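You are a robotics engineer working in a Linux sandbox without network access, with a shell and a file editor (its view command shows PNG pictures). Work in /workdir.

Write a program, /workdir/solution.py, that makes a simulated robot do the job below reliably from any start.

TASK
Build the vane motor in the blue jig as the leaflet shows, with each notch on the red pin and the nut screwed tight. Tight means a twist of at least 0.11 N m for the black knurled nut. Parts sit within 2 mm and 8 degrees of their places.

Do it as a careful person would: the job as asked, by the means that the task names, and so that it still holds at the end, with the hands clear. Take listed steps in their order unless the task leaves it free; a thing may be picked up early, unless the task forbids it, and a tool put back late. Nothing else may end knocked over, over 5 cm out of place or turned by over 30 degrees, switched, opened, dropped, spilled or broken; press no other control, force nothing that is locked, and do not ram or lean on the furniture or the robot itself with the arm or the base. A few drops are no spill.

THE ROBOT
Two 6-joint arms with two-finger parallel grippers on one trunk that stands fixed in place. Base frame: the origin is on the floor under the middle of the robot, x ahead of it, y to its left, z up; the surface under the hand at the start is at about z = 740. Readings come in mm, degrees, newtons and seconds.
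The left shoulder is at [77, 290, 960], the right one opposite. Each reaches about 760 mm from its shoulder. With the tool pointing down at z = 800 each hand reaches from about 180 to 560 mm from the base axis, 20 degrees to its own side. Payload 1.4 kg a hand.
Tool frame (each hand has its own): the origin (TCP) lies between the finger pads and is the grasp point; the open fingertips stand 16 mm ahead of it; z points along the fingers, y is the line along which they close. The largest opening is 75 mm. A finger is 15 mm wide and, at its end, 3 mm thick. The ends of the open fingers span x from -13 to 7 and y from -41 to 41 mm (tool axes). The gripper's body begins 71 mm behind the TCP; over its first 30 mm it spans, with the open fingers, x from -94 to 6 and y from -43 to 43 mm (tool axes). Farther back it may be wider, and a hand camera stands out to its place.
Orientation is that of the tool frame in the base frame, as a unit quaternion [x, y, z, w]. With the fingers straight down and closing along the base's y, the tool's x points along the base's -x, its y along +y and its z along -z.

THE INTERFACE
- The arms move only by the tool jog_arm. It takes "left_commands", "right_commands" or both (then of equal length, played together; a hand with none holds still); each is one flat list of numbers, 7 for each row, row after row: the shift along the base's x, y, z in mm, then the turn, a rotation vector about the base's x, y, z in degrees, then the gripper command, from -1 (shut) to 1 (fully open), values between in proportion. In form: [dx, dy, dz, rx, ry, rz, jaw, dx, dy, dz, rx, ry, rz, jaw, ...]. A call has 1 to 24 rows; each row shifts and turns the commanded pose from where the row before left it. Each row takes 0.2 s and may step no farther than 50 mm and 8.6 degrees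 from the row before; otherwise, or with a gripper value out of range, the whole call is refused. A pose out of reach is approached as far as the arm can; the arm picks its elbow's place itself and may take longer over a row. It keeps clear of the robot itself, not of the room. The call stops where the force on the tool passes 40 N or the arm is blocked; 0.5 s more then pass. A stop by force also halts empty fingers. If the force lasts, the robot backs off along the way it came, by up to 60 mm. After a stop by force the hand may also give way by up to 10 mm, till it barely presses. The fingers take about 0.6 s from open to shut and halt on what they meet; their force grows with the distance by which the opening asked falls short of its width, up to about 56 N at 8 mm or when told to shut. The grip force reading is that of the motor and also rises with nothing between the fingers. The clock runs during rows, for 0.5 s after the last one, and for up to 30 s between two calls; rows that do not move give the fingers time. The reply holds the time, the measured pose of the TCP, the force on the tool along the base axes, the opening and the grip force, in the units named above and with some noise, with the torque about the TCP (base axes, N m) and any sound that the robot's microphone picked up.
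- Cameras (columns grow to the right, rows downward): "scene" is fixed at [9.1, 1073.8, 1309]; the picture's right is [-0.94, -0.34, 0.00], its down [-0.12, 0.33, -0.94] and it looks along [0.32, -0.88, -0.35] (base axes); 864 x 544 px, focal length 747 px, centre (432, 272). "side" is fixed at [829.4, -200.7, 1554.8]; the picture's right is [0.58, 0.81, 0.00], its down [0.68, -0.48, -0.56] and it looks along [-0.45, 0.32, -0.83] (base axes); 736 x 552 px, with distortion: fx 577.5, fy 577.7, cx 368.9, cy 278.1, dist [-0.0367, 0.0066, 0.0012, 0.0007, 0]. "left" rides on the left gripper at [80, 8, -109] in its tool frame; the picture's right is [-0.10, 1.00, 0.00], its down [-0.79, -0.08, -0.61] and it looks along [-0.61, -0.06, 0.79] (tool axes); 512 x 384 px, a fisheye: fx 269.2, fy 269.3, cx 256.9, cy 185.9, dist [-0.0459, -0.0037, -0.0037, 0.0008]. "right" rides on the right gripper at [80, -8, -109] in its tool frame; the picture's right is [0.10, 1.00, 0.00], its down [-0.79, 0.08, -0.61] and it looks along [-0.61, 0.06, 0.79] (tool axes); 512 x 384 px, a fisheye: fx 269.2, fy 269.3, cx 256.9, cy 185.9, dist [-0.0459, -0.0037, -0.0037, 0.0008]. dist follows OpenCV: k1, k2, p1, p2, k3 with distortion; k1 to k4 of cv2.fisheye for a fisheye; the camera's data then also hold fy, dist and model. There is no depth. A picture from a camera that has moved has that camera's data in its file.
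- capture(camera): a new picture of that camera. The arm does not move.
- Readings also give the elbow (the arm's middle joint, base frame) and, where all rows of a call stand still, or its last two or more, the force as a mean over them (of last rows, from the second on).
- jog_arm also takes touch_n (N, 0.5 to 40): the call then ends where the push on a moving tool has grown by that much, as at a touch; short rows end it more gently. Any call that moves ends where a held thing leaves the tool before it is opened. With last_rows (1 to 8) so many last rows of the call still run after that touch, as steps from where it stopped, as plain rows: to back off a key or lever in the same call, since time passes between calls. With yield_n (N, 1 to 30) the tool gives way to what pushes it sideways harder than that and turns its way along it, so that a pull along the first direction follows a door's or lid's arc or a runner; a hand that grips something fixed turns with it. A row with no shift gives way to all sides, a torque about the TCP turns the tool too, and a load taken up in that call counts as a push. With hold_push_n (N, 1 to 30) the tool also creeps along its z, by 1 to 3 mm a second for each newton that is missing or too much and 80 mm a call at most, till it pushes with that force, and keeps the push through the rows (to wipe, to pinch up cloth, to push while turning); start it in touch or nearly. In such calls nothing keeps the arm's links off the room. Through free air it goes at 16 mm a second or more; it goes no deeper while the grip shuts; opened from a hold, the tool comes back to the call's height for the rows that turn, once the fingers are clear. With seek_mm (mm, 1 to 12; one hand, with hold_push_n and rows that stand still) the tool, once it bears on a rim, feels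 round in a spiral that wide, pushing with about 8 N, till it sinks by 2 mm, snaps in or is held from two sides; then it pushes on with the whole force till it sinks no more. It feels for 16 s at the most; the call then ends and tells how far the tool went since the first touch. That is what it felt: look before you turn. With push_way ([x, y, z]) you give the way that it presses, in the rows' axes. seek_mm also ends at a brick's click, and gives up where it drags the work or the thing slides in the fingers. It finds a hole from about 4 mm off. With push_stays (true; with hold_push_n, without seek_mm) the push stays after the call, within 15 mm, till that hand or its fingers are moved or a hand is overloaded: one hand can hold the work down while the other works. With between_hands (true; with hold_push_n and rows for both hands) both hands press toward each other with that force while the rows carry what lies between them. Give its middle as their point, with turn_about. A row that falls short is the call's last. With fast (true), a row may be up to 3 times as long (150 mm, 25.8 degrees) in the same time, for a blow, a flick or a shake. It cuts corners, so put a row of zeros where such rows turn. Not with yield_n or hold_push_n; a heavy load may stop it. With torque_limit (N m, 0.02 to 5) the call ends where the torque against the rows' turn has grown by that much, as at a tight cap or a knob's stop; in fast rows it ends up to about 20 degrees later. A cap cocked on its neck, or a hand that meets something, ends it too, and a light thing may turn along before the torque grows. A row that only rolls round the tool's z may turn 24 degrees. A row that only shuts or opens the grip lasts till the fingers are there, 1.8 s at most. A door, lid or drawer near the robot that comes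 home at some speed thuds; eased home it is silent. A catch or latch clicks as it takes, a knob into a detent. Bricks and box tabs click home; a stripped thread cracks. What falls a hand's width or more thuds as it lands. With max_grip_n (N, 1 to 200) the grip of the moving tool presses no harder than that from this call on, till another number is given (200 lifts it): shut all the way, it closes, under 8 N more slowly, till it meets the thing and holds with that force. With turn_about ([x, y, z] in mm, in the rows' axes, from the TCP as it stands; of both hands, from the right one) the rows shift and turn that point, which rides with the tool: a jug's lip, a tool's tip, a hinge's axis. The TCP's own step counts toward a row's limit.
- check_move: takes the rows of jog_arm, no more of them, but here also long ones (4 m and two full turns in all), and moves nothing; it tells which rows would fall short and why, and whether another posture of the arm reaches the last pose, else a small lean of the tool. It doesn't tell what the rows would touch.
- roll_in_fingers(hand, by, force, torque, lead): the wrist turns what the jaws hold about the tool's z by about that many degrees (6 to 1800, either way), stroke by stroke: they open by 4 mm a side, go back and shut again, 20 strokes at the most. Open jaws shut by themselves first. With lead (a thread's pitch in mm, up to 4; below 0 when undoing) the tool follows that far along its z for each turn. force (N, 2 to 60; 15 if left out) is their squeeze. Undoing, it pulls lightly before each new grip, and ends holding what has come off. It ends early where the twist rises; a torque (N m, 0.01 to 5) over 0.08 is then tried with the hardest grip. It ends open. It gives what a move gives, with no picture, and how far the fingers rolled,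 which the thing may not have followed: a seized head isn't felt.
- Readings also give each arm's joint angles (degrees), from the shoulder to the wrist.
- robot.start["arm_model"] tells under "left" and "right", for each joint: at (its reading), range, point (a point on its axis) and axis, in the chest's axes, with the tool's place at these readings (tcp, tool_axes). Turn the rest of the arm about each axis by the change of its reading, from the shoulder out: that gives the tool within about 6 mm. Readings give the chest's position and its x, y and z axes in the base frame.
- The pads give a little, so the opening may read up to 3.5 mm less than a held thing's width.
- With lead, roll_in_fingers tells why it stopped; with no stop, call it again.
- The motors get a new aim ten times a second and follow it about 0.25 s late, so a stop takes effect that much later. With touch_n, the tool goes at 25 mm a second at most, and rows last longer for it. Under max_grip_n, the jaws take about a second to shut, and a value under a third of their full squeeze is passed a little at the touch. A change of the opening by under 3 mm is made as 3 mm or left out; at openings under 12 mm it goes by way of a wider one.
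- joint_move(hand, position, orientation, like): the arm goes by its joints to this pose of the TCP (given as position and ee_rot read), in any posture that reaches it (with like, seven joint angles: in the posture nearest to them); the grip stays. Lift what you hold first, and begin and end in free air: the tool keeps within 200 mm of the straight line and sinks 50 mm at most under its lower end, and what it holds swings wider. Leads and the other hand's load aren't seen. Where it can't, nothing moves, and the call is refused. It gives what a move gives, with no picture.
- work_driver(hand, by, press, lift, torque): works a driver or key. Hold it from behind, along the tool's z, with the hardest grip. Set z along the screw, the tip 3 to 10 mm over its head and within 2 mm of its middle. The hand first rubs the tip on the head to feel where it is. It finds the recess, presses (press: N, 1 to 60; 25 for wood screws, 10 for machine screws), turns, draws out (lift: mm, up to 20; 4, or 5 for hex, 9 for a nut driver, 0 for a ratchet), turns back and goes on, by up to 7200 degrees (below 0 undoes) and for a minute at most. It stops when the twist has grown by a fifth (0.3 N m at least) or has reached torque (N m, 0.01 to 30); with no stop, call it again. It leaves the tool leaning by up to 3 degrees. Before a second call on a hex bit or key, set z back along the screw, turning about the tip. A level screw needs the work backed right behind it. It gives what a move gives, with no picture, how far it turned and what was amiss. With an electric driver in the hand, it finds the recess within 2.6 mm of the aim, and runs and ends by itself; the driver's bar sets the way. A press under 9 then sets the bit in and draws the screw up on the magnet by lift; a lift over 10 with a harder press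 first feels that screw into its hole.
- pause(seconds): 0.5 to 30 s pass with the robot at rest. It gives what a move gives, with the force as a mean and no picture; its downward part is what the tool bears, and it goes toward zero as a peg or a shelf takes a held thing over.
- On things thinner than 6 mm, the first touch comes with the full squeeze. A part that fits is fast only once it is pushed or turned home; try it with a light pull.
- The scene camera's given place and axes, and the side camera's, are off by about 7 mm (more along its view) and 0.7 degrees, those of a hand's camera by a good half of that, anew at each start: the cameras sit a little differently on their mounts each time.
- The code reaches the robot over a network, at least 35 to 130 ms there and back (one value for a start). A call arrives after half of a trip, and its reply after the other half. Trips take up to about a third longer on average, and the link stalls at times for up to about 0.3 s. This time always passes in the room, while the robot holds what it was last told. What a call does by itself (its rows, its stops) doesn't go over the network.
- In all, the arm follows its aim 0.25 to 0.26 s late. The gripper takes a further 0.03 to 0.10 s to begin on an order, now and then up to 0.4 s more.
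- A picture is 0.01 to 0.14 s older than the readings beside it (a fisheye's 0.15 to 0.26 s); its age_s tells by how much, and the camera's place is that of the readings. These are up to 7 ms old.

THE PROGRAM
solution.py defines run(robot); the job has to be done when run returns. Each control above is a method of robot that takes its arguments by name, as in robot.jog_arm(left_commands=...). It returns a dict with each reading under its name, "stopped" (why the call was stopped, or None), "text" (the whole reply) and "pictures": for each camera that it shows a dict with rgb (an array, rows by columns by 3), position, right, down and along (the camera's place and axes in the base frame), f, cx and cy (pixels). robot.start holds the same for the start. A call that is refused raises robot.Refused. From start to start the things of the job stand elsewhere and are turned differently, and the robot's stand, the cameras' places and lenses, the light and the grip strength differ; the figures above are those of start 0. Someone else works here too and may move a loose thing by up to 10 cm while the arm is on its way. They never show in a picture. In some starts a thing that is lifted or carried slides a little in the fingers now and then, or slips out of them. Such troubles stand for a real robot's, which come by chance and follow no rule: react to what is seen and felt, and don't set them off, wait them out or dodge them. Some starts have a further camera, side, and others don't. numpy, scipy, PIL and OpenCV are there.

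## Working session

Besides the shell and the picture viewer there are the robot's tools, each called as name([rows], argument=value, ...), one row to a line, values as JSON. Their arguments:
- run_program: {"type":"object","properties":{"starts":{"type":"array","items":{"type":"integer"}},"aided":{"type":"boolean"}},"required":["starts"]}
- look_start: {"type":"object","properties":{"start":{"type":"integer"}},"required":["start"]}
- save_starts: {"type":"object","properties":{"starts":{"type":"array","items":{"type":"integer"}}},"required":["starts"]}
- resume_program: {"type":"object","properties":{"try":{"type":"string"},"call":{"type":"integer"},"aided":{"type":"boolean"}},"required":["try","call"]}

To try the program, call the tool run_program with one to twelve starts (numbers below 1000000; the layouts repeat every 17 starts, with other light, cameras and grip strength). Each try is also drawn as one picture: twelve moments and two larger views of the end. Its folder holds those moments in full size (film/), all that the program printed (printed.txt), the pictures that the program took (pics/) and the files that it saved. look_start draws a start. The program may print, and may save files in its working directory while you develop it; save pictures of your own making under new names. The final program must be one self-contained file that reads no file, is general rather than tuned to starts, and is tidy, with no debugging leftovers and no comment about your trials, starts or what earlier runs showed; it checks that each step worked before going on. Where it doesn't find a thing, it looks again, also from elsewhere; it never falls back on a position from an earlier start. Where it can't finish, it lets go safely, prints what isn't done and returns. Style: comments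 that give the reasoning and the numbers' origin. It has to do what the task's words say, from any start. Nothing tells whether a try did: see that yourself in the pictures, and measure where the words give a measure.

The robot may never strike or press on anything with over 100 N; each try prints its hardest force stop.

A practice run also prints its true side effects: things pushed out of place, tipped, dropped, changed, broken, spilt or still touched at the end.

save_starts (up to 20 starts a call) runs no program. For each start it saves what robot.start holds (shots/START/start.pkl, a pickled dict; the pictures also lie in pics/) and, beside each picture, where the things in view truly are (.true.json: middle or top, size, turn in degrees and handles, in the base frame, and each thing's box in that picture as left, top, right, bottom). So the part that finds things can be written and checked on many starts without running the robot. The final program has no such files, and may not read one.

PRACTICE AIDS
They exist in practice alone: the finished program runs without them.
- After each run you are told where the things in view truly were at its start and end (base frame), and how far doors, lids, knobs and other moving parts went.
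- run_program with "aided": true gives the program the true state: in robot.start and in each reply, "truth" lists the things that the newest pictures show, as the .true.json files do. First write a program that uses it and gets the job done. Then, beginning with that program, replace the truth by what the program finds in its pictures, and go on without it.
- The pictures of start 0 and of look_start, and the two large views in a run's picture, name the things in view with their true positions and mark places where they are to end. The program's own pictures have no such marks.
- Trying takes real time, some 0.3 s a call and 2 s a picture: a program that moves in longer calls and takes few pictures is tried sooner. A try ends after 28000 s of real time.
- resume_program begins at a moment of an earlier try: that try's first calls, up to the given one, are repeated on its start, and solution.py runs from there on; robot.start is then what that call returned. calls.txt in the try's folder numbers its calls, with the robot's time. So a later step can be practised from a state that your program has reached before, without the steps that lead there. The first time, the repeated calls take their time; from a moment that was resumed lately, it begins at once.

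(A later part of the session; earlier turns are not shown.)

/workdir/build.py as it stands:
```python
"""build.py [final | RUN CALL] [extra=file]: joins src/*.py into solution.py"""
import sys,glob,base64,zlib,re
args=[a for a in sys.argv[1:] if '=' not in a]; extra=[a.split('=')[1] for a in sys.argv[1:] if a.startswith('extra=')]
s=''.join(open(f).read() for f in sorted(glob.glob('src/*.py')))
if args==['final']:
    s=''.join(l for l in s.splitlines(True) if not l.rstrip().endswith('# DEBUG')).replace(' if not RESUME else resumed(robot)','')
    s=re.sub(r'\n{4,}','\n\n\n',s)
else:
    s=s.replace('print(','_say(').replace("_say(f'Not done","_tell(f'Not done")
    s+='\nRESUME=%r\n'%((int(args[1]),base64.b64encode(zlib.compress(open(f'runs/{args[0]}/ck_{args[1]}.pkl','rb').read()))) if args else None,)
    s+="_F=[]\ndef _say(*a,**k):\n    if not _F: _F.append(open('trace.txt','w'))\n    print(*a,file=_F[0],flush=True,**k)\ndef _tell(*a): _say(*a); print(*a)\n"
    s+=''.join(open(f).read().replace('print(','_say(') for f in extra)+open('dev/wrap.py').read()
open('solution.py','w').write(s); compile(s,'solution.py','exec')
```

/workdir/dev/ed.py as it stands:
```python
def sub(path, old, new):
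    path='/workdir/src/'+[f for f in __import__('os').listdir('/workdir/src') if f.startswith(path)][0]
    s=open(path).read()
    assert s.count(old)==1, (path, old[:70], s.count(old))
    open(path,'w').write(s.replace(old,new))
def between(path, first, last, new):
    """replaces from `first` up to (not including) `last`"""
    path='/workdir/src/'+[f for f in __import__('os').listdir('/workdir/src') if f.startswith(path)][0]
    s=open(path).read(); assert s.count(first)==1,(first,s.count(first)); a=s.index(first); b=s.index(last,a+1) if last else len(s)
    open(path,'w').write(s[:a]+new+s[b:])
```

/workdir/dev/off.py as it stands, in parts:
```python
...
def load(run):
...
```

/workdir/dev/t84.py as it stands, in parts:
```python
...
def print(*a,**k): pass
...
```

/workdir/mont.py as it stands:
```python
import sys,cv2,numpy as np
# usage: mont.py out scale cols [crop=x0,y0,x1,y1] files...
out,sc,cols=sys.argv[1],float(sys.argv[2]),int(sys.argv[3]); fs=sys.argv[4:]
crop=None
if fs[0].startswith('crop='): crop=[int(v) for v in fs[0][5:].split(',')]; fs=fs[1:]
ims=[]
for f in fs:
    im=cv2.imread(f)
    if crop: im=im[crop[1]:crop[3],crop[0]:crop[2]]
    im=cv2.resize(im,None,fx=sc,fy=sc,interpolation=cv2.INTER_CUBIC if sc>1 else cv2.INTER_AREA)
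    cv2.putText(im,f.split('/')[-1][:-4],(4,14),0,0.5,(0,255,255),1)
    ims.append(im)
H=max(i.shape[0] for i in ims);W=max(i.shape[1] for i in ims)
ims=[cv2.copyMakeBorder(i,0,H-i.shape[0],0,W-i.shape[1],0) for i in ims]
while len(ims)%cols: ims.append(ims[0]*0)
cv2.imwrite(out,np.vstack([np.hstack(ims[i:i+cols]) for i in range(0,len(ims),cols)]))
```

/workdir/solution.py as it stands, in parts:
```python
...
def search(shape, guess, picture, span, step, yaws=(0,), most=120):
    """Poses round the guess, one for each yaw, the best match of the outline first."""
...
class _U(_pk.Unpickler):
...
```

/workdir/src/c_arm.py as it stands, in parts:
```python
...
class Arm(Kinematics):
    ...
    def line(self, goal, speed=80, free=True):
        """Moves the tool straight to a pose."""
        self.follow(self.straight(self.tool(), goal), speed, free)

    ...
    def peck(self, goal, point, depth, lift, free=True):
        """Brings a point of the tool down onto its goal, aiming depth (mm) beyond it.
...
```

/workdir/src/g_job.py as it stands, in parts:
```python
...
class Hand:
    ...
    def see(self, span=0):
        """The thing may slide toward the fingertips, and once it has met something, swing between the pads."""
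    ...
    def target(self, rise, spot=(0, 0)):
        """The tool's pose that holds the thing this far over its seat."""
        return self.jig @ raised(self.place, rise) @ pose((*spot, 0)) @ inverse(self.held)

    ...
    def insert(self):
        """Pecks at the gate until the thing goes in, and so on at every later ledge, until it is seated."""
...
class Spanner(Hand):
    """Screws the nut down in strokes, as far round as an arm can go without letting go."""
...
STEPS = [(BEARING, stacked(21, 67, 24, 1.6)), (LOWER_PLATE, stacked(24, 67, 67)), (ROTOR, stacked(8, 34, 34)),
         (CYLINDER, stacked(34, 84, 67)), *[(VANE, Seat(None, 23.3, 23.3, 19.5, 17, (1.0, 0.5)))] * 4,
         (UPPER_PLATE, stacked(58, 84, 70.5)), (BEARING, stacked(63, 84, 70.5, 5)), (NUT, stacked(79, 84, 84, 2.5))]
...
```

```bash
cd /workdir && awk '/^== vane call 234/{p=1} /^== vane call 360/{p=0} p' runs/068_start367/trace.txt | cut -c1-150 | grep -v "held\|jig \|drift" | head -30;  awk '/^== vane/{p=1} /^== upper/{p=0} p' runs/068_start358/trace.txt | grep "==\|true\|placed\|Trying" | cut -c1-200; grep -B8 -A3 "passed its limit" runs/068_start357/trace.txt | cut -c1-180 | head -24
```

```text
== vane call 234 left (24, -3)  cost 5.4 at [ 415. -128.] to [506.  16. 774.] yaws [-81, -92]
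   check holder 471 0.97 [-1.   0.6 -0.7  0.   0.2 -0.3] z 742.2 notch 0.91
   check holder 444 0.97 [ 0.6 -1.6  0.2 -0.3 -0.1 -0. ] z 742.4 notch 0.91
   at [-3.2  0.2 -2.3] [ 0.7  0.5 -0.1]
   at [0.8 1.6 1.5] [-0.4  0.6 -0.2]
   gripped 2.6 53.2
   check holder 436 0.91 [ 3.3  1.5  0.1 -0.2 -0.   0.3] z 742.5 notch 0.91
   rotor 111 0.88 [ 0.3 -0.3  0.2 -0.   0.   0.5]
   rotor 107 0.87 [-0.2 -0.   0.1 -0.   0.  -0. ]
  over 23.3 [ 0.5 -4.1 32.5 -0.6  0.4  0.1] [0. 0.] askew 
   rotor 101 0.83 [ 0.  -0.1  0.1 -0.   0.   0.2]
  over 23.3 [-1.5 -5.2 29.1 -1.   0.2 -0.2] [0. 0.] askew 
   rotor 88 0.9 [-0.3 -0.   0.1 -0.  -0.   0.7]
  over 23.3 [ 1.1 -0.8 24.3 -0.1  0.  -0.5] [0. 0.]  
  peck [ 1.2 -1.9 23.7  0.1  0.2  0.3] [0.8, 0.3, 3.4]
   rotor 85 0.92 [ 0.  -0.1  0.2 -0.   0.  -0.2]
  over 23.3 [-0.2 -1.3 24.3  0.   0.1  0.4] [0. 0.]  
  peck [ 0.  -1.3 24.2  0.3  0.  -0. ] [-4.3, 2.3, 1.1]
   rotor 90 0.94 [-0.1 -0.1  0.2 -0.   0.  -0.3]
  over 23.3 [-0.1 -0.9 24.4  0.3 -0.   0.1] [0.   0.25]  
  peck [ 0.1 -1.3 24.5  0.4 -0.  -0.1] [-4.1, 2.1, 2.4]
   rotor 88 0.91 [-0.1 -0.1  0.1 -0.  -0.  -0.1]
  over 23.3 [-0.4 -1.  24.2  0.3 -0.2 -0. ] [0.   0.25]  
  peck [-0.2 -0.9 24.3  0.4 -0.2 -0. ] [-1.2, 1.0, 2.6]
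   rotor 90 0.93 [ 0.2 -0.1  0.1 -0.   0.   0.5]
  over 23.3 [-0.3 -0.9 24.3  0.7  0.  -0.5] [0.   0.25]  
  peck [-0.2 -0.9 24.3  1.  -0.  -0. ] [-3.5, 0.9, 2.1]
   rotor 89 0.88 [-0.  -0.2  0.2 -0.1  0.  -0.4]
  over 23.3 [-0.2 -0.9 24.4  0.9  0.1  0.3] [0.  0.5]  
  peck [ 0.2  0.3 24.3  1.4 -0.1  0.1] [-5.9, 2.3, 1.4]
== vane call 153 left (8, 6)  cost 2.1 at [430. -22.] to [506. 122. 774.] yaws [-91, 90]
  true [-1.1  0.1 10.8 -0.5  0.2  0.1] 14 r 15.8 [([500.0, 100.0, 786.0], 0), ([500.0, 115.0, 796.0], 1)]
  true [ 0.1 -0.4 10.2 -0.8 -0.4 -0.1] 14 r 14.6 [([500.0, 100.0, 786.0], 0), ([500.0, 114.0, 796.0], 1)]
  true [ 0.1 -0.1 10.  -0.7 -0.6 -0.3] 14 r 14.6 [([500.0, 100.0, 786.0], 0), ([500.0, 114.0, 796.0], 1)]
  placed 0 0 [0. 0. 0. 0. 0. 0.] [([499.0, 114.0, 785.0], 91.0, 0)]
  placed 15 60 [0. 0. 0. 0. 0. 0.] [([499.0, 114.0, 785.0], 91.0, 0)]
== vane call 183 left (16, 6)  cost 3.1 at [465. -23.] to [520. 108. 774.] yaws [-91, 2]
  true [-0.1 -0.6 12.2 -0.1 -0.3  0.2] 17 r 14.8 [([500.0, 100.0, 786.0], 0), ([515.0, 101.0, 797.0], 0)]
  true [ 1.1 -0.3 11.4 -0.  -0.7 -0. ] 17 r 13.6 [([500.0, 100.0, 786.0], 0), ([514.0, 100.0, 796.0], 1)]
  placed 0 0 [0. 0. 0. 0. 0. 0.] [([514.0, 100.0, 786.0], 1.0, 0), ([499.0, 114.0, 785.0], 91.0, 0)]
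  placed 15 72 [0. 0. 0. 0. 0. 0.] [([514.0, 100.0, 786.0], 1.0, 0), ([499.0, 114.0, 785.0], 91.0, 0)]
== vane call 209 right (36, -3)  cost 5.4 at [498. -23.] to [491. 107. 774.] yaws [89, 2]
  true [-0.6 -0.  16.2 -0.4  0.3  0.1] 16 r 15.3 [([500.0, 100.0, 786.0], 0), ([484.0, 99.0, 802.0], 0)]
  true [ 0.6 -0.1 13.8 -0.4 -0.1  0.2] 16 r 14.1 [([500.0, 100.0, 786.0], 0), ([485.0, 99.0, 799.0], 1)]
  placed 15 61 [0. 0. 0. 0. 0. 0.] [([484.0, 99.0, 785.0], 179.0, 0), ([514.0, 100.0, 785.0], 1.0, 0), ([500.0, 114.0, 785.0], 91.0, 0)]
== vane call 248 right (-8, 3)  cost 7.2 at [532. -19.] to [352.   4. 740.] yaws [-90, 0]
== vane call 254 right (24, -3)  cost 7.8 at [532. -19.] to [352.   4. 740.] yaws [89, 0]
Trying again, because the fingers do not get round the vane.
== vane call 273 right (-8, 3)  cost 11.2 at [531. -18.] to [352.   4. 740.] yaws [-90, 0]
== vane call 278 right (24, -3)  cost 11.8 at [532. -18.] to [352.   4. 740.] yaws [90, 0]
== vane call 304 left (8, 6)  cost 1.8 at [352.   4.] to [506.  93. 774.] yaws [0, -88]
  true [-0.9 -0.1 10.1 -0.  -0.1  0.2] 12 r 13.8 [([500.0, 100.0, 786.0], 0), ([500.0, 86.0, 796.0], 1)]
  true [-0.9  0.4  9.9 -0.   0.3  0.8] 12 r 13.8 [([500.0, 100.0, 786.0], 0), ([500.0, 86.0, 795.0], 1)]
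  placed 0 0 [0. 0. 0. 0. 0. 0.] [([500.0, 86.0, 785.0], 91.0, 0), ([484.0, 100.0, 785.0], 180.0, 0), ([514.0, 100.0, 785.0], 1.0, 0), ([500.0, 114.0, 785.0], 91.0, 0)]
  placed 15 62 [0. 0. 0. 0. 0. 0.] [([500.0, 86.0, 785.0], 91.0, 0), ([484.0, 100.0, 785.0], 180.0, 0), ([514.0, 100.0, 785.0], 1.0, 0), ([500.0, 114.0, 785.0], 91.0, 0)]
  over 23.3 [-1.4 -0.8 28.2 -0.   0.   0.5] [0. 0.]  
  peck [ 0.6  0.6 19.5  0.1 -1.   0. ] [-2.9, 0.0, 0.8]
   jig 393 0.91 [-0.2 -0.8 -0.1  0.   0.1 -0.1] tilt 0.28
   rotor 174 0.8 [-0.1  0.1 -0.1 -0.   0.   0.2]
  over 19.5 [ 0.4 -0.1 19.5  0.1 -0.9 -0.1] [0.   0.75]  
  peck [-0.1  1.1 17.1  0.  -1.   0.1] [-0.6, -0.8, 0.9]
   jig 392 0.9 [-0.3 -1.1  0.3 -0.1  0.  -0.1] tilt 0.29
   rotor 171 0.85 [-0.  -0.  -0.1 -0.   0.  -0.6]
!! STOP call 190 stopped in row 5 (left hand): the force on the tool passed its limit a []
Trying again, because the left arm fell short: stopped in row 5 (left hand): the force on the tool passed its limit at 40 N (the readings are from after the stop); the commanded po
!! the left arm fell short: stopped in row 5 (left hand): the force on the tool passed its limit at 40 N (the readings are from after the stop); the commanded pose is now the measu
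  set down [-1.  -1.   3.1 -0.2  0.  -0.3] [-2.0, 2.6, 7.6] [44. 45. 87. 39. 95. 41.]
== vane call 196 left (8, 6)  cost 1.9 at [351.   3.] to [505. 101. 774.] yaws [0, 0]
   check holder 370 0.96 [ 0.   0.8 -0.8 -0.2 -0.1 -0.2] z 743.6 notch 0.8
```

```bash
cd /workdir && cat dev/wrap.py | head -60; grep -n "ck_" src/*.py dev/wrap.py | cut -c1-250
```

```text
# ======== practice wrapper ========
import pickle as _pk, traceback as _tb, time as _time, io as _io
np.set_printoptions(suppress=True,linewidth=200)
class _Log:
    def __init__(s,robot): s.r=robot; s.start=robot.start; s.Refused=robot.Refused; s.log=[]; s.notes=[]; s.base=0; s.start0=robot.start
    def __getattr__(s,name):
        f=getattr(s.r,name)
        def g(**k):
            r=f(**k); s.log.append((name,k,r)); return r
        return g
for _k,_v in (('UP_NUT',UPTURNED[NUT]),('UP_LOW',UPTURNED[LOWER_PLATE]),('UP_UPP',UPTURNED[UPPER_PLATE]),('RIM_LOW',ON_RIM[LOWER_PLATE]),('RIM_UPP',ON_RIM[UPPER_PLATE])): globals()[_k]=_v
del _v
Thing.strayed=False; Kinematics.span=75; Way.taking=0; Job.moves=0
_NAMED={k:v for k,v in globals().items() if isinstance(v,Shape) or v is ENDWISE or (isinstance(v,type) and v.__module__==Shape.__module__)}
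def _named(): return _NAMED
class _P(_pk.Pickler):
    def persistent_id(s,o):
        if o is LOG: return 'LOG'
        if isinstance(o,(Shape,type,Part)): return next((k for k,v in _named().items() if v is o),None)
    def reducer_override(s,o):
        import copyreg
        if any(type(o) is v for v in _named().values()) and not isinstance(o,Shape): return (copyreg._reconstructor,(type(o),object,None),o.__dict__)
        return NotImplemented
class _U(_pk.Unpickler):
    def persistent_load(s,k): return globals()[k]
def checkpoint(job):
    with open('ck_%d.pkl'%(LOG.base+len(LOG.log)),'wb') as f: _P(f).dump((job,LOG.start0))
def resumed(robot):
    import base64,zlib
    job,LOG.start0=_U(_io.BytesIO(zlib.decompress(base64.b64decode(RESUME[1])))).load(); LOG.base=RESUME[0]
    for a in job.arms: a.refused=getattr(a,'refused',[])
    if 'patch' in globals(): patch(job)
    return job
_run=run
def run(robot):
    global LOG
    LOG=_Log(robot); t=_time.process_time()
    LOG.start0={k:({c:{a:b for a,b in p.items() if a!='rgb'} for c,p in v.items()} if k=='pictures' else v) for k,v in robot.start.items()}
    try: _run(LOG)
    except BaseException: _tb.print_exc()
    print('calls',len(LOG.log),'cpu %.0f'%(_time.process_time()-t))
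    _pk.dump((LOG.start0,LOG.log,LOG.notes),open('log.pkl','wb'))
src/c_arm.py:13:# axis of the arm's own shoulder (found with check_move).
src/f_survey.py:255:            self.check_plate(thing, picture)
src/f_survey.py:277:    def check_plate(self, plate, picture):
src/f_survey.py:294:    def check_nut(self, nut, picture):
src/f_survey.py:301:    def check_round(self, thing, picture):
src/g_job.py:50:        if not self.bench.check_round(self.thing, arm.look()):
src/g_job.py:59:            self.bench.check_nut(self.thing, picture)
dev/wrap.py:29:    with open('ck_%d.pkl'%(LOG.base+len(LOG.log)),'wb') as f: _P(f).dump((job,LOG.start0))
```

```bash
cd /workdir && cat > dev/t111.py <<'E'
"""bias/trail at checkpoints; and command (integrated rows) vs the reckoned aim"""
import sys,glob,re,io,pickle,numpy as np,importlib.util
run=sys.argv[1]
spec=importlib.util.spec_from_file_location('sol',f'/workdir/runs/{run}/solution.py'); S=importlib.util.module_from_spec(spec); spec.loader.exec_module(S)
S.LOG=None
np.set_printoptions(suppress=True,precision=2,linewidth=170)
for n in sorted(int(re.search(r'ck_(\d+)',f).group(1)) for f in glob.glob(f'/workdir/runs/{run}/ck_*.pkl')):
    job,_=S._U(open(f'/workdir/runs/{run}/ck_{n}.pkl','rb')).load()
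    a=job.arms[int(sys.argv[2])]
    print(n,'bias',np.degrees(a.bias),'trail',np.degrees(a.trail),'brk',np.degrees(a.breakaway))
E
python3 dev/t111.py 068_start367 0; grep -n "adrift\|STOP" runs/068_start367/trace.txt | cut -c1-150
```

```text
42 bias [ 0.06  0.1  -0.17  0.01  0.02  0.04] trail [0.16 0.83 0.68 0.46 0.42 0.33] brk [0.45 0.5  0.35]
57 bias [ 0.06  0.1  -0.17  0.01  0.02  0.04] trail [0.16 0.83 0.68 0.46 0.42 0.33] brk [0.45 0.5  0.35]
74 bias [ 0.05  0.11 -0.2   0.04  0.02  0.04] trail [0.17 1.01 0.6  0.34 0.42 0.33] brk [0.45 0.5  0.35]
94 bias [ 0.05  0.04 -0.21  0.18  0.02  0.04] trail [0.17 0.94 0.75 0.44 0.42 0.33] brk [0.62 0.42 0.35]
101 bias [ 0.05 -0.01 -0.24  0.24  0.02  0.04] trail [0.16 0.89 0.73 0.37 0.42 0.33] brk [0.62 0.42 0.35]
123 bias [ 0.05 -0.01 -0.14  0.12  0.02  0.04] trail [0.16 0.89 0.6  0.27 0.42 0.33] brk [0.45 0.38 0.18]
131 bias [-0.01  0.08 -0.14  0.09  0.03 -0.02] trail [0.21 0.79 0.6  0.29 0.43 0.38] brk [0.45 0.38 0.18]
149 bias [-0.01  0.08 -0.14  0.09  0.03 -0.02] trail [0.21 0.79 0.6  0.29 0.43 0.38] brk [0.45 0.38 0.18]
163 bias [-0.01 -0.11 -0.03 -0.22  0.03 -0.02] trail [0.21 0.69 0.7  0.45 0.43 0.38] brk [0.45 0.38 0.18]
171 bias [-0.07 -0.06  0.01 -0.23  0.03 -0.03] trail [0.27 0.64 0.74 0.44 0.43 0.37] brk [0.45 0.38 0.18]
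187 bias [-0.07 -0.06  0.01 -0.23  0.03 -0.03] trail [0.27 0.64 0.74 0.44 0.43 0.37] brk [0.45 0.38 0.18]
195 bias [-0.07 -0.06  0.01 -0.23  0.03 -0.03] trail [0.27 0.64 0.74 0.44 0.43 0.37] brk [0.45 0.38 0.18]
211 bias [-0.07 -0.06  0.01 -0.23  0.03 -0.03] trail [0.27 0.64 0.74 0.44 0.43 0.37] brk [0.45 0.38 0.18]
219 bias [-0.07 -0.08  0.11 -0.31  0.03 -0.03] trail [0.27 0.63 0.84 0.52 0.43 0.37] brk [0.45 0.38 0.18]
234 bias [-0.07 -0.08  0.19 -0.23  0.03 -0.03] trail [0.27 0.63 0.7  0.41 0.43 0.37] brk [0.47 0.41 0.18]
244 bias [-0.07 -0.24  0.37 -0.46  0.03 -0.03] trail [0.27 0.46 0.88 0.64 0.43 0.37] brk [0.65 0.25 0.33]
360 bias [-0.07 -0.33  0.7  -0.62 -0.02 -0.03] trail [0.26 0.67 1.17 0.46 0.38 0.36] brk [0.11 0.88 0.12]
370 bias [-0.03 -0.21  0.7  -0.42 -0.02 -0.03] trail [0.3  0.8  1.17 0.27 0.38 0.36] brk [0.11 0.71 0.28]
433 bias [-0.03 -0.21  0.76 -0.54 -0.02 -0.05] trail [0.3  0.8  1.   0.41 0.38 0.38] brk [0.31 0.4  0.11]
448 bias [-0.03 -0.04  0.62 -0.03  0.03 -0.01] trail [0.3  0.84 0.91 0.23 0.33 0.33] brk [0.14 0.33 0.2 ]
483 bias [ 0.02 -0.15  0.63 -0.21  0.01  0.03] trail [0.25 0.96 0.81 0.38 0.35 0.3 ] brk [0.11 0.2  0.26]
505 bias [ 0.02 -0.19  0.75 -0.45  0.01  0.03] trail [0.25 0.82 0.7  0.46 0.35 0.31] brk [0.11 0.2  0.26]
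516 bias [ 0.04 -0.13  0.64 -0.4  -0.    0.08] trail [0.24 0.76 0.59 0.5  0.36 0.36] brk [0.11 0.2  0.26]
535 bias [ 0.04 -0.13  0.64 -0.4  -0.    0.08] trail [0.24 0.76 0.59 0.5  0.36 0.36] brk [0.11 0.2  0.26]
555 bias [ 0.04 -0.13  0.64 -0.4  -0.    0.08] trail [0.24 0.76 0.59 0.5  0.36 0.36] brk [0.11 0.2  0.26]
566 bias [ 0.04 -0.13  0.64 -0.4  -0.    0.08] trail [0.24 0.76 0.59 0.5  0.36 0.36] brk [0.11 0.2  0.26]
577 bias [ 0.04 -0.13  0.64 -0.4  -0.    0.08] trail [0.24 0.76 0.59 0.5  0.36 0.36] brk [0.11 0.2  0.26]
601 bias [ 0.04 -0.13  0.64 -0.4  -0.    0.08] trail [0.24 0.76 0.59 0.5  0.36 0.36] brk [0.11 0.2  0.26]
```

```bash
cd /workdir && cat > dev/t112.py <<'E'
import sys,glob,re,io,pickle,numpy as np,importlib.util
np.set_printoptions(suppress=True,precision=2,linewidth=170)
for d in sorted(glob.glob(f'/workdir/runs/{sys.argv[1]}_start*')):
    spec=importlib.util.spec_from_file_location('sol',f'{d}/solution.py'); S=importlib.util.module_from_spec(spec); spec.loader.exec_module(S); S.LOG=None
    B=[[],[]]
    for f in glob.glob(f'{d}/ck_*.pkl'):
        job,_=S._U(open(f,'rb')).load()
        for k in (0,1): B[k].append(np.degrees(job.arms[k].bias[1:4]))
    T=open(d+'/trace.txt').read()
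    print(d[-3:],*[f'{np.min(b,0)} {np.max(b,0)} |' for b in B],'pecks',T.count('  peck'),'askew',T.count('] askew'))
E
python3 dev/t112.py 068; python3 dev/t112.py 062; python3 - <<'E'
import glob,re,numpy as np
R=[]
for f in sorted(glob.glob('/workdir/runs/06[248]_start*/trace.txt')):
    L=open(f).read().splitlines(); cur=[]
    for l in L:
        if l.startswith('  true'): cur.append(float(re.search(r' r ([\d.]+)',l).group(1)))
        elif l.startswith('==') and cur: R.append((f.split('/')[3][-3:],cur)); cur=[]
print(len(R),[r for r in R if len(r[1])>3 or r[1][-1]>14.9])
E
```

```text
357 [-0.26 -0.36 -0.08] [0.09 0.21 0.37] | [-0.02 -0.49 -0.09] [0.23 0.03 0.26] | pecks 16 askew 1
358 [-0.04 -0.58 -0.11] [ 0.35 -0.04  0.36] | [ 0.03 -0.56 -0.31] [ 0.21 -0.02  0.13] | pecks 11 askew 0
359 [ 0.17 -0.43 -0.16] [ 0.3  -0.16  0.04] | [-0.3  -0.86 -0.49] [0.16 0.36 0.53] | pecks 12 askew 1
360 [-0.13 -0.22 -0.28] [0.05 0.19 0.13] | [-0.03 -0.92 -0.08] [ 0.4  -0.1   0.46] | pecks 11 askew 0
361 [-0.18 -0.25 -0.21] [0.06 0.03 0.27] | [-0.65 -0.07 -0.61] [0.03 0.8  0.07] | pecks 13 askew 0
362 [-0.19 -0.38 -0.05] [ 0.11 -0.02  0.43] | [-0.06 -0.33 -0.1 ] [0.2  0.03 0.15] | pecks 11 askew 1
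363 [-0.15 -0.89 -0.24] [0.31 0.06 0.41] | [ 0.01 -0.41 -0.08] [ 0.2  -0.08  0.2 ] | pecks 11 askew 1
364 [-0.22 -0.43 -0.19] [0.13 0.08 0.31] | [ 0.01 -0.41 -0.17] [ 0.17 -0.15  0.2 ] | pecks 12 askew 0
365 [-0.09 -0.59 -0.1 ] [0.31 0.05 0.29] | [-0.07 -0.21 -0.33] [0.09 0.13 0.09] | pecks 11 askew 0
366 [-0.18 -0.06 -0.25] [ 0.08  0.22 -0.01] | [-0.03 -0.59 -0.01] [ 0.32 -0.23  0.34] | pecks 12 askew 1
367 [-0.33 -0.24 -0.62] [0.11 0.76 0.24] | [-0.1  -0.15 -0.58] [0.12 0.49 0.11] | pecks 42 askew 5
368 [-0.08 -0.31 -0.16] [0.17 0.18 0.2 ] | [-0.13 -0.01 -0.41] [0.03 0.45 0.04] | pecks 13 askew 0
333 [-0.67 -0.58 -0.92] [0.15 0.06 0.28] | [-0.09 -0.71 -0.27] [0.32 0.15 0.45] | pecks 39 askew 2
334 [-0.25 -0.31 -0.14] [0.07 0.18 0.18] | [-0.26 -0.08 -0.42] [0.08 0.23 0.05] | pecks 190 askew 10
335 [-0.49 -0.31 -0.25] [0.07 0.21 0.34] | [ 0.03 -0.14 -0.09] [ 0.21 -0.03  0.06] | pecks 12 askew 1
336 [-0.7   0.18 -0.55] [-0.09  0.88 -0.1 ] | [ 0.04 -0.14 -0.01] [ 0.06 -0.08  0.08] | pecks 11 askew 0
337 [-0.2  -0.92 -0.06] [0.24 0.   0.54] | [-0.14 -0.02 -0.04] [-0.03  0.08  0.1 ] | pecks 14 askew 1
338 [-0.06 -0.75 -0.25] [0.31 0.06 0.52] | [ 0.14 -0.47 -0.08] [0.3  0.01 0.38] | pecks 11 askew 0
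339 [-0.57 -0.38 -0.08] [0.06 0.08 0.6 ] | [-0.03  0.04 -0.24] [ 0.02  0.1  -0.17] | pecks 13 askew 0
340 [-0.44 -0.31 -0.61] [0.01 0.9  0.27] | [ 0.02 -0.91 -0.19] [ 0.29 -0.13  0.57] | pecks 12 askew 1
341 [-0.19 -0.29 -0.23] [0.09 0.17 0.28] | [-0.09 -0.26 -0.35] [0.19 0.15 0.07] | pecks 11 askew 2
342 [ 0.12 -0.28  0.02] [ 0.26 -0.2   0.16] | [-0.36 -0.06 -0.74] [-0.04  0.93  0.09] | pecks 11 askew 0
343 [-0.24 -0.11 -0.25] [0.08 0.19 0.13] | [-0.19 -0.14 -0.26] [ 0.07  0.44 -0.02] | pecks 12 askew 0
344 [-0.16 -0.18 -0.43] [0.18 0.38 0.16] | [-0.06 -0.31 -0.06] [0.07 0.01 0.1 ] | pecks 13 askew 3
104 [('333', [16.5, 16.5, 16.4, 16.6, 16.5]), ('350', [16.2, 15.8, 15.8, 15.8, 15.7]), ('361', [16.4, 15.2, 15.4]), ('364', [15.4, 15.2, 15.2, 15.3, 15.2]), ('367', [16.2, 16.1, 16.1, 16.2, 16.3]), ('367', [14.5, 14.9, 15.4, 15.6, 16.0])]
```

```bash
cd /workdir && python3 - <<'E'
import sys; sys.path.insert(0,'dev')
from ed import sub
sub('g','''        for attempt in range(5):
            self.see()
            miss = self.miss()
''','''        for attempt in range(6):
            self.see()
            miss = self.miss()
''')
sub('g','''            if attempt == 4 or attempt > 0 and miss[0] * inward > 0.7 - 0.4 * attempt:
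                break
            arm.peck(self.target(min(miss[2], rise + 1), (2 * inward, 0)), self.held[:3, 3], 0, False, free=False)
''','''            if attempt == 5 or attempt > 0 and miss[0] * inward > 0.7 - 0.4 * min(attempt, 3):
                break
            height = min(miss[2], rise + 1)
            if attempt < 3:
                arm.peck(self.target(height, (2 * inward, 0)), self.held[:3, 3], 0, False, free=False)
            else:  # the wrist alone does not get it there, so the whole arm pushes, with up to 5 N
                arm.line(self.target(height - 1, (2 * (attempt - 1) * inward, 0)), 30, False)
''')
E
cat > dev/x40.py <<'E'

def patch(job):
    del STEPS[8:]
    def stop(*a): raise SystemExit
    Spanner.__init__=stop
E
python3 build.py 068_start367 433 extra=dev/x40.py
```

```text
(no output)
```

resume_program(try="068_start367", call=433, aided=true)

```text
start 367: the program ran to its end; ended at 752 s after 33 calls; force stops 0; side effects: none; picture: runs/069_start367/film.png
truly, at the start (base frame, mm): ball bearing middle [366.0, -233.0, 744.0], turned 49.0 degrees; bronze end plate middle [357.0, 114.0, 745.0], turned -83.0 degrees; ball bearing middle [585.0, -80.0, 744.0], turned -138.0 degrees; bronze end plate middle [562.0, 148.0, 745.0], turned 40.0 degrees; dark motor cylinder middle [421.0, -5.0, 752.0], turned -96.0 degrees; slotted rotor middle [561.0, -187.0, 778.0], turned -176.0 degrees; fibre vane middle [442.0, -122.0, 755.0], turned -81.0 degrees; fibre vane middle [408.0, -127.0, 755.0], turned -81.0 degrees; fibre vane middle [375.0, -133.0, 755.0], turned -81.0 degrees; fibre vane middle [341.0, -138.0, 755.0], turned -81.0 degrees; black knurled nut middle [312.0, -35.0, 748.0], turned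 -88.0 degrees; blue tray middle [420.0, 472.0, 771.0], turned -90.0 degrees; nylon parts holder middle [420.0, -125.0, 756.0], turned 99.0 degrees; wooden bar holder middle [603.0, 472.0, 768.0], turned -90.0 degrees; fine P400 sanding disc middle [590.0, 273.0, 761.0], turned 115.0 degrees; yellow-taped bundle middle [185.0, -580.0, 758.0], turned -179.0 degrees
truly, at the end (base frame, mm): ball bearing middle [500.0, 0.0, 765.0], turned -169.0 degrees; bronze end plate middle [500.0, 0.0, 769.0], turned -90.0 degrees; ball bearing middle [585.0, -80.0, 744.0], turned -138.0 degrees; bronze end plate middle [562.0, 148.0, 745.0], turned 40.0 degrees; dark motor cylinder middle [500.0, 0.0, 786.0], turned -90.0 degrees; slotted rotor middle [500.0, 0.0, 786.0], turned -90.0 degrees; fibre vane middle [500.0, -14.0, 785.0], turned 89.0 degrees; fibre vane middle [351.0, 11.0, 742.0], turned 0.0 degrees; fibre vane middle [484.0, 0.0, 785.0], turned 0.0 degrees; fibre vane middle [500.0, 14.0, 785.0], turned -90.0 degrees; black knurled nut middle [312.0, -35.0, 748.0], turned -88.0 degrees; blue tray middle [420.0, 472.0, 771.0], turned -90.0 degrees; yellow-taped bundle middle [185.0, -580.0, 758.0], turned -179.0 degrees; red-taped bundle middle [115.0, -580.0, 758.0], turned -180.0 degrees; nylon parts holder middle [421.0, -126.0, 756.0], turned 99.0 degrees; blue-taped bundle middle [45.0, -580.0, 758.0], turned 179.0 degrees
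Not done: fit the vane, tighten the nut. Stopped because no arm can bring the vane to the jig.
calls 33 cpu 10
```

```bash
cd /workdir; cut -c1-200 runs/069_start367/trace.txt | head -50; sed -n 1,60p src/d_bench.py | head -0; grep -n "def stops" -A22 src/f_survey.py src/d_bench.py | cut -c1-150
```

```text
== vane call 433 left (24, 6)  cost 5.7 at [354.   2.] to [520.   1. 774.] yaws [0, 0]
   check holder 261 0.97 [-1.7  0.  -1.8 -0.6  0.2 -0.5] z 741.2 notch 0.0
   check nut 97 0.75 [ 2.7 -6.7 -0.6  0.1  0.2  0. ] z 742.1 notch 0.73
   check vane 53 0.91 [  2.2   1.1   0.3   0.    0.3 174.6] z 740.3 notch 0.0
   check vane 30 0.86 [ 1.1  1.3 -0.1 -0.2  0.   4.8] z 740.2 notch 0.0
   felt 33 0.87 [-1.8 -1.7  0.8 -0.  -0.  -0. ] level 741.0 [-3.6, 6.4, 7.5]
   at [-2.8  4.7 -2.4] [0.3 0.4 0.1]
   at [-4.7  5.  -3.5] [ 0.5  0.5 -0. ]
   at [-6.8  7.4 -3.8] [ 1.1  1.1 -0.1]
   at [-3.7  4.3 -3. ] [ 0.6  0.6 -0.1]
   at [-2.9  4.8 -2.5] [0.7 0.7 0. ]
   at [-3.1  5.1 -2. ] [0.7 0.7 0. ]
   at [-3.9  4.7 -1.9] [ 0.6  0.5 -0. ]
Trying again, because the fingers do not get round the vane.
!! the fingers do not get round the vane
== vane call 456 left (24, 6)  cost 9.7 at [356.   2.] to [520.   1. 774.] yaws [-1, 0]
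   check holder 271 0.98 [ 0.3 -0.1  0.1 -0.4 -0.   0.2] z 741.3 notch 0.0
   check nut 97 0.75 [ 0.4 -0.2 -0.3  0.1  0.1  0. ] z 741.8 notch 0.65
   check vane 57 0.24 [-17.    3.3  -0.3   0.   -0.   80.5] z 740.7 notch 0.0
Trying again, because the vane is not where it was.
!! the vane is not where it was
     vane [341.5 184. ] 0.87 [(0.68, 0), (0.65, 150)]  1.03
     vane [332.5 184. ] 0.83 [(0.52, 136), (0.67, 0)]  0.92
     vane [313.  218.5] 0.77 [(0.42, 19), (0.0, 0)]  0.48
Not done: fit the vane, tighten the nut. Stopped because no arm can bring the vane to the jig.
src/f_survey.py:325:    def stops(self, thing):
src/f_survey.py-326-        """Free places on the bench, well apart, where a thing can be set down for a while."""
src/f_survey.py-327-        places = GRID[::8, ::8].reshape(-1, 3)
src/f_survey.py-328-        places = places[((places > self.corners[0] + 10) & (places < self.corners[1] - 10))[:, :2].all(1)]
src/f_survey.py-329-        places = places[(places[:, 0] > BEAM_X + 65) & (places[:, 1] < self.edge - thing.shape.radius - 20)]
src/f_survey.py-330-        for other in self.things(thing):
src/f_survey.py-331-            places = places[~other.shape.covers(carry(inverse(other.frame), places), min(thing.shape.radius + 20, 49))]
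src/f_survey.py-332-        # Both arms reach best about 350 mm ahead of the robot, midway between them.
src/f_survey.py-333-        chosen = []
src/f_survey.py-334-        for place in sorted(places, key=lambda place: np.hypot(place[0] - 350, place[1] / 2)):
src/f_survey.py-335-            if len(chosen) < 8 and all(np.linalg.norm(place - other) > 60 for other in chosen):
src/f_survey.py-336-                chosen.append(place)
src/f_survey.py-337-        return [upright(*place[:2], TABLE, yaw) for place in chosen
src/f_survey.py-338-                for yaw in ((0, 45, 90, 135) if thing.shape is VANE or isinstance(thing.shape, Fallen) else (0,))]
src/f_survey.py-339-
src/f_survey.py-340-
```

```bash
cd /workdir && grep -v "# DEBUG" src/f_survey.py | sed -n 95,300p
```

```text
            try:
                arm.travel(view)
                pictures.append(arm.look())
            except Trouble as trouble:
                print(f'A view is left out: {trouble}.')
        return pictures

    def calibrate(self, arm, views):
        """Takes pictures of the bench, and then of the jig from many sides; returns them all."""
        calibration, pictures = self.calibration, self.tour(arm, [own_pose(arm, *view) for view in views])[::-1]
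        for picture in pictures:
            calibration.see_fingers(picture)
        for picture in pictures:
            if calibration.jig is None:
                calibration.jig = calibration.find_jig(picture)
        if calibration.jig is None:
            return pictures
        for picture in pictures:
            calibration.see_jig(picture)
        for view in self.views_of(arm, raised(calibration.jig, 20), 4):
            for picture in self.tour(arm, [view]):
                pictures.append(picture)
                calibration.see_jig(picture)
        return pictures

    def views_of(self, arm, target, count):
        """Poses at a safe height that show the target beside the fingertips, from far-apart sides."""
        views = []
        for yaw in range(-135, 136, 15):
            for lean in (0, 15, 30):
                axes = tool_axes(yaw, lean)
                eye, sight = axes @ arm.mount[:3, 3], axes @ [-0.37, 0, 0.93]
                distance = (SAFE + 30 + eye[2] - target[2, 3]) / -sight[2]
                view = pose(target[:3, 3] - distance * sight - eye, axes)
                unhindered = view[0, 3] > BEAM_X and arm.hidden(view, Thing(BEARING, target)) == 0
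                if unhindered and arm.joints_for(view)[1] > 6:
                    views.append((yaw, lean, view))
        chosen = views[:1]
        while len(chosen) < min(count, len(views)):
            chosen.append(max(views, key=lambda v: min(np.hypot(v[0] - c[0], 2 * (v[1] - c[1])) for c in chosen)))
        return [view for *_, view in sorted(chosen, key=lambda v: v[0])]

    def spot(self, sought, pictures, weak, lost=None):
        """The thing of this shape that the pictures show best and that is not known yet.

        A thing in plain view has a merit over 0.7, a chance likeness seldom over 0.5.
        So a weak match is only for when no more pictures are to come.
        """
        least, best = 0.15 if weak else 0.55, None
        others = [thing for thing in self.things(lost) if thing.slot is None]
        # The rotor stands on a foot of 8 mm and topples at a touch; the others have to drop for that.
        for shape in (shape for shape in LOOKS if shape.name == sought.name and (lost or sought in (shape, ROTOR))):
            for score, place in candidates(shape, pictures, 3, others):
                merit, frame = self.judge(shape, score, place, pictures, others)
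                if merit > least:
                    least, best = merit, Thing(shape, upright(*frame[:2, 3], TABLE, yaw_of(frame)))
            if least > 0.75:
                break
        return best

    @staticmethod
    def judge(shape, score, place, pictures, others):
        """The merit and the fitted pose of a place that has this score for looking like the shape."""
        views = best_views(Thing(shape, place), pictures, others)
        long = shape is HOLDER or shape.on_side  # a map shows the middle of these only roughly
        fits = [locate(shape, place, view, min(shape.radius / 2, 35) if long else 6, all_yaws(shape), others)
                for view in views[:2]]
        supports = [fit.support for fit in fits]
        merit = score + np.mean(supports) - 0.5
        if shape is BEARING:  # from afar its rings blur into one another, but nothing else has their colours
            merit = score + max(score, *supports) - 0.5
        elif long:  # one view may fit by chance, or the wrong way round, so the same pose has to fit three
            supports = [np.mean([locate(shape, fit.frame, view, 6, (0,), others).support for view in views])
                        for fit in fits]
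            merit = 3 * (max(supports) - 0.42)
            if shape is HOLDER:  # its support is over 0.9, but the leaflet's lines lend it up to 0.7
                merit = score + 3 * (max(supports) - 0.85)
        best = fits[np.argmax(supports)]
        return merit, best.frame if best.support > 0.6 else place

    def pocket(self, plate, pictures):
        """How much the brightness varies across the rim of a bearing pocket: over 0.25, on a plain face under 0.11."""
        others, changes = self.things(plate), [0]
        for picture in best_views(plate, pictures, others):
            frame = Fit(LOWER_PLATE, plate.frame, [picture], ON_BENCH, blockers=others).frame
            rings = [carry(frame, hoop(radius, 10)) for radius in range(11, 19)]
            seen = np.all([picture.shows(points) & picture.in_view(points, others) for points in rings], axis=0)
            changes += list(np.ptp(np.log([picture.colours(points).mean(1) + 10 for points in rings]), axis=0)[seen])
        return np.mean(changes)

    def survey(self):
        """Calibrates both arms and finds every loose thing, if need be with a second round of pictures."""
        pictures = []
        for views in (OVERVIEWS, FURTHER_VIEWS):
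            pictures += [picture for arm in self.arms for picture in self.calibrate(arm, views)]
            missing = self.take_stock(pictures, views is FURTHER_VIEWS)
            if missing is None:
                return
        raise Trouble(f'the {missing.name} is not in sight')

    def take_stock(self, pictures, last):
        """Notes where everything lies; returns the first shape that is not found."""
        if min(self.calibration.views_of_jig(arm) for arm in self.arms) < 3:
            return JIG
        for picture in pictures:
            picture.locate()
        self.loose, missing = [], list(LOOSE)
        for weak in (False, last):  # a half-hidden thing may show only when its neighbours are known
            for shape in list(missing):
                if thing := self.spot(shape, pictures, weak):
                    self.loose.append(thing)
                    missing.remove(shape)
        if missing:
            return missing[0]
        plates = [thing for thing in self.loose if thing.shape in PLATES]
        for plate, shape in zip(sorted(plates, key=lambda plate: self.pocket(plate, pictures)), PLATES):
            plate.shape = shape
        self.corners = np.tile(self.calibration.jig[:3, 3], (2, 1))
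        self.widen(self.things())
        self.edge = self.brown_table(pictures)
        self.holder = next(thing for thing in self.loose if thing.shape is HOLDER)
        self.loose += [Thing(VANE, None, slot) for slot in VANE_SLOTS]
        self.update(self.holder, self.holder.frame)
        return None

    def widen(self, things):
        points = np.concatenate([self.corners, *(carry(thing.frame, thing.shape.points) for thing in things)])
        self.corners = np.array([points.min(0), points.max(0)])

    def brown_table(self, pictures):
        """A table 20 mm higher adjoins the bench on the left. Unless seen, it counts as touching the parts."""
        depth = (GRID[:, 0, 0] > self.corners[0, 0]) & (GRID[:, 0, 0] < self.corners[1, 0])
        brown = seen = 0
        for view in (Map(picture, 0) for picture in pictures):
            brown = brown + ((view.warm > 0.2) * view.weight)[depth].sum(0)
            seen = seen + view.weight[depth].sum(0)
        line = GRID[0, :, 1]
        return min(line[(brown > 0.7 * seen) & (line > self.corners[1, 1] - 20)], default=self.corners[1, 1])

    def update(self, thing, frame):
        """Stands a thing upright at a fitted pose, by the least turn that its symmetry allows."""
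        if isinstance(thing.shape, Fallen) and tilt_of(frame) > 22:
            spin = upright(0, 0, 0, np.degrees(np.arctan2(frame[2, 1], frame[2, 0])))  # a swing leaves x on top
            thing.shape, frame = thing.shape.better, frame @ spin @ thing.shape.righted
        period = 360 if thing is self.holder else PARTS[thing.shape].period
        turn = wrapped(yaw_of(frame) - yaw_of(thing.frame), period) if period else 0
        thing.frame = upright(*frame[:3, 3], yaw_of(thing.frame) + turn)
        for vane in self.loose:
            if vane.slot is not None:
                vane.frame = self.holder.frame @ upright(vane.slot, 0, 4, 90)

    def check(self, thing, picture, span, turned=False):
        """Fits a thing again near its known place, and tells whether it is there."""
        may_lean = thing.strayed and thing.shape.standing in PLATES and not thing.shape.on_side
        if may_lean:
            self.check_plate(thing, picture)
        if thing is self.holder or thing.slot is not None:
            # The holder's long edges fix a vane far better than its own short ones do.
            vanes = [vane for vane in self.loose if vane.slot is not None]
            shape = Shape('holder', *HOLDER.prisms, *(Prism((4, 10), 4, 27, (vane.slot, 0)) for vane in vanes))
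            others = [other for other in self.things(self.holder) if other not in vanes]
            thing, fit = self.holder, locate(shape, self.holder.frame, picture, span,
                                             (-6, -3, 0, 3, 6) if turned else (0,), others)
        else:
            shape = NUT if turned and thing.shape is UPTURNED[NUT] else thing.shape  # the boss shows only near by
            fit = locate(shape, thing.frame, picture, span, all_yaws(shape) if turned else (0,), self.things(thing))
        there = fit.support > 0.55 and fit.count > max(20, thing.shape.radius)  # a glimpse does not fix a large thing
        if turned and thing.shape is CYLINDER:  # a faint notch is believed only where it was seen before
            as_before = abs(yaw_of(inverse(thing.frame) @ fit.frame)) < 10
            there &= fit.support > 0.65 and (fit.support_of(NOTCH) > 0.2 or as_before)
        if there and may_lean and tilt_of(fit.frame) > 4:
            thing.frame = fit.frame
        elif there:
            self.update(thing, fit.frame)
        return there

    def check_plate(self, plate, picture):
        """Finds which face of a plate is up, and whether one side of it rests on a neighbour."""
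        others = self.things(plate)
        fit = locate(LOWER_PLATE, plate.frame, picture, 16, blockers=others)
        top = fit.frame @ pose(10 * UP)
        sight = picture.camera[:3, 3] - top[:3, 3]  # along this a guess can rise and still match the picture
        guesses = [moved(top, tilt * np.r_[29 * sight / sight[2], axis]) @ pose(-10 * UP)
                   for tilt in (0.15, 0.33) for axis in hoop(1, 0, range(0, 360, 60))]
        leaning = best_fit(LOWER_PLATE, guesses, picture, spread([4, 4, 2.5], 5), blockers=others)
        fit = leaning if leaning.support > fit.support + 0.1 else fit
        if fit.support > 0.55:
            plate.frame, standing = fit.frame, plate.shape.standing
            right = (self.pocket(plate, [picture]) > 0.17) == (standing is UPPER_PLATE)
            plate.shape = standing if right else UPTURNED[standing]

    def check_nut(self, nut, picture):
        """Finds which face is up. In a close look a boss on top gains 0.45 to 0.85 of support, chance under 0.2."""
        others = self.things(nut)
        plain, boss = (locate(shape, nut.frame, picture, 10, blockers=others) for shape in (NUT, UPTURNED[NUT]))
        nut.shape = UPTURNED[NUT] if boss.support + boss.support_of(BOSS) - plain.support > 0.33 else NUT

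    def check_round(self, thing, picture):
        """Like check, from higher up; the neighbours are fitted too, so that the fingers can avoid them."""
        for other in self.loose:
            near = apart(other.frame, thing.frame) < 70 + other.shape.radius
            if near and other is not thing and other.slot is None and (other is not self.holder or thing.slot is None):
                self.check(other, picture, 14)
        return self.check(thing, picture, 16, True)

    def seek(self, thing):
```

```bash
cd /workdir && grep -v "# DEBUG" src/d_bench.py | sed -n 1,118p; ls runs/069_start367/pics | tail -12; tail -12 runs/069_start367/calls.txt | tr '\n' '|'
```

```text
# ---------------------------------------------------------------- finding things, and calibrating on the jig

CELL = 1.5  # of the maps of the bench
GRID = np.stack(np.meshgrid(np.arange(100, 760, CELL), np.arange(-440, 440, CELL), [0.0],
                            indexing='ij'), -1)[:, :, 0]
ON_BENCH = spread([6, 6, 2.5], [0.6, 0.6, 6])  # doubt about a thing that stands on the bench


def ring(inner, outer, length=0, yaw=0):
    """A kernel that averages over a ring, or with a length over a band round a line."""
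    line = np.arange(-int((outer + length / 2) / CELL), int((outer + length / 2) / CELL) + 1) * CELL
    place = (line[:, None] + 1j * line) * np.exp(-1j * np.radians(yaw))
    distance = np.hypot(np.maximum(np.abs(place.real) - length / 2, 0), place.imag)
    kernel = (distance >= inner) & (distance <= outer)
    return np.float32(kernel / kernel.sum()), np.angle(place)


class Map:
    """A picture laid onto the level plane at some height over the bench.

    Colours are logarithms relative to the green bench's, so light and colour cast drop out.
    """

    def __init__(self, picture, height):
        pixels = picture.project(GRID + UP * (TABLE + height))
        self.rgb = sample(picture.rgb, pixels)
        # What lies far off or at a slant is too coarse to count much.
        far = np.linalg.norm(GRID + UP * TABLE - picture.camera[:3, 3], axis=2)
        self.weight = sample(picture.free, pixels) * np.float32(np.minimum(300 / far, 1) ** 4)
        colour = np.log(self.rgb + 8)
        near = self.weight > 0.5 * self.weight.max()
        if near.any():
            green = 2 * colour[..., 1] - colour[..., 0] - colour[..., 2]
            colour -= np.median(colour[near & (green >= np.percentile(green[near], 75))], axis=0)
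        self.light = colour.mean(2)
        self.warm = colour[..., 0] - colour[..., 2]
        self.red = np.float32(self.rgb[..., 0] > 1.45 * self.rgb[..., 1])
        self.fibre = self.red * (self.light > -0.9)  # the red-brown furniture has -1.1 and less
        self.white = (self.light > 0.45) * (1 - self.red)
        self.bare = np.float32((self.light < 0.45) & (np.abs(self.warm) < 0.2))
        self.edges = edge_field(self.rgb, 0.8)

    def mean(self, layer, *band):
        kernel = ring(*band)[0]
        seen = self.weight > 0
        return (cv2.filter2D(layer * seen, -1, kernel)
                / np.maximum(cv2.filter2D(np.float32(seen), -1, kernel), 0.6))

    def circle(self, radius):
        """Near 1 at the middle of a circular edge of this radius."""
        kernel, angle = ring(radius - CELL / 2, radius + CELL / 2)
        edges = self.edges * (self.weight > 0)[..., None]
        return -(cv2.filter2D(edges[..., 0], -1, np.float32(kernel * np.cos(2 * angle)))
                 - cv2.filter2D(edges[..., 1], -1, np.float32(kernel * np.sin(2 * angle))))


# For each shape: the height of its top face, and how much each place of a map looks like it.
# The holder is a white bar with a little red on it. The rotor's slots are edges that
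# run across a circle of 14 mm, and so count below zero.
LOOKS = {
    JIG: (15, lambda m: ramp(m.mean(m.warm, 50, 75) - m.mean(m.warm, 0, 40), 0.1, 1.5)),
    HOLDER: (15, lambda m: np.max([m.mean(m.white + m.red, 0, 20, 105, yaw) - m.mean(m.white, 34, 44, 105, yaw)
                                   for yaw in range(0, 180, 12)], axis=0)
             * np.interp(m.mean(m.red, 0, 62), [0, 0.006, 0.15, 0.3], [0, 1, 1, 0])),
    LOWER_PLATE: (10, lambda m: m.circle(29) * ramp(m.mean(m.warm, 17, 26), 0.1, 0.4)),
    BEARING: (8, lambda m: m.circle(14) * ramp(m.mean(m.warm, 8.5, 11.5) - m.mean(m.warm, 17, 22), 0, 0.2)
              * ramp(m.mean(m.warm, 17, 25), 0.6, 0.3)),
    CYLINDER: (24, lambda m: (m.circle(29) + cv2.dilate(m.circle(22.4), np.ones((3, 3)))) / 2
               * ramp(m.mean(np.abs(m.warm), 17, 27), 0.5, 0.2)),
    ROTOR: (49.5, lambda m: (m.circle(19.7) - m.circle(14)) * ramp(np.abs(m.mean(m.warm, 8, 18)), 0.6, 0.3)),
    FALLEN: (22, lambda m: 1.5 * m.mean(np.linalg.norm(m.edges, axis=2), 0, 22)
             * ramp(np.abs(m.mean(m.warm, 0, 15)), 0.6, 0.3)),
    VANE: (23, lambda m: ramp(m.mean(m.fibre, 0, 4), 0.1, 0.5) * ramp(m.mean(m.red, 25, 35), 0.3, 0.1)),
    FLAT: (4, lambda m: m.mean(m.fibre, 0, 6)),
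    NUT: (16, lambda m: m.circle(13.4) * ramp(m.mean(m.light, 0, 12), 0.1, -0.4)),
    LYING: (14, lambda m: ramp(m.mean(m.light, 22, 30) - m.mean(m.light, 0, 9), 0, 1.5)),
}
LOOKS[UPPER_PLATE], LOOKS[PROPPED] = LOOKS[LOWER_PLATE], LOOKS[FALLEN]


def candidates(shape, pictures, count, taken=()):
    """The places that look most like the shape in all the pictures together."""
    height, likeness = LOOKS[shape]
    score = weight = 0
    for picture in pictures:
        view = Map(picture, height)
        like = likeness(view)
        if shape.radius < 45:  # the leaflet's drawings of parts have no bench round them
            like = like * ramp(view.mean(view.bare, 32, 48), 0.15, 0.4)
        # The widening lets pictures agree that are a few millimetres at odds.
        score = score + cv2.dilate(np.float32(like), np.ones((3, 3))) * view.weight
        weight = weight + view.weight
    score = cv2.GaussianBlur(score / (weight + 0.3), (0, 0), 1.2)
    for thing in taken:
        if thing.frame[2, 3] < TABLE + 7:
            score[thing.shape.covers(carry(inverse(thing.frame), GRID))] = 0
    places = []
    while len(places) < count and score.max() > 0.1:
        place = GRID.reshape(-1, 3)[score.argmax()]
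        places.append((score.max(), upright(*place[:2], TABLE)))
        score[np.linalg.norm(GRID - place, axis=2) < min(1.6 * shape.radius, 70)] = 0
    return places


class Calibration:
    """Works out both arms' errors, and the jig's place, from pictures of the jig and the fingers."""

    def __init__(self, arms):
        self.arms, self.jig, self.sightings = arms, None, []

    def add(self, picture, fit, of_jig):
        seen = inverse(picture.camera) @ fit.frame
        # Neighbouring samples err alike, hence 1.5 pixels where each is good to a fifth.
        noise = 1.5 ** 2 * np.linalg.inv(fit.information + np.diag(1 / spread(50, 20) ** 2))
        self.sightings.append((picture.arm, picture.joints, seen, noise, of_jig))
        for _ in range(2 if len(self.sightings) > 12 else 4):
            self.improve()
        picture.locate()
481_left.json
481_left.png
484_left.json
484_left.png
503_left.json
503_left.png
507_left.json
507_left.png
509_left.json
509_left.png
511_left.json
511_left.png
455 719.3 s jog_arm|456 721.3 s jog_arm|457 725.0 s jog_arm|458 725.1 s capture|459 727.7 s jog_arm|460 733.1 s jog_arm|461 733.3 s capture|462 737.6 s jog_arm|463 737.7 s capture|464 742.4 s jog_arm|465 742.5 s capture|466 751.5 s jog_arm|
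```

```bash
cd /workdir && grep -v "# DEBUG" src/f_survey.py | sed -n 300,316p; ls runs/069_start367/pics/*.png | wc -l; P=$(ls runs/069_start367/pics/*.png | tail -4); python3 mont.py /tmp/m.png 1 2 $P
```

```text
    def seek(self, thing):
        """Looks for a thing that has been moved: first round its last place, then all over the bench."""
        thing = thing if thing.slot is None else self.holder
        arms = sorted(self.arms, key=lambda arm: -arm.side * thing.frame[1, 3])
        pictures = []
        for views, arm in itertools.product((None, OVERVIEWS, FURTHER_VIEWS), arms):
            poses = [own_pose(arm, *view) for view in views] if views else self.views_of(arm, thing.frame, 3)
            pictures += self.tour(arm, poses)
            found = pictures and self.spot(thing.shape, pictures, views is FURTHER_VIEWS and arm is arms[1], thing)
            if found:
                thing.shape, thing.strayed = found.shape, True
                self.update(thing, found.frame)
                self.edge = max(self.edge, carry(thing.frame, thing.shape.points)[:, 1].max())
                return self.widen([thing])
        raise Trouble(f'the {thing.shape.name} is not in sight')

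    def stops(self, thing):
8
```

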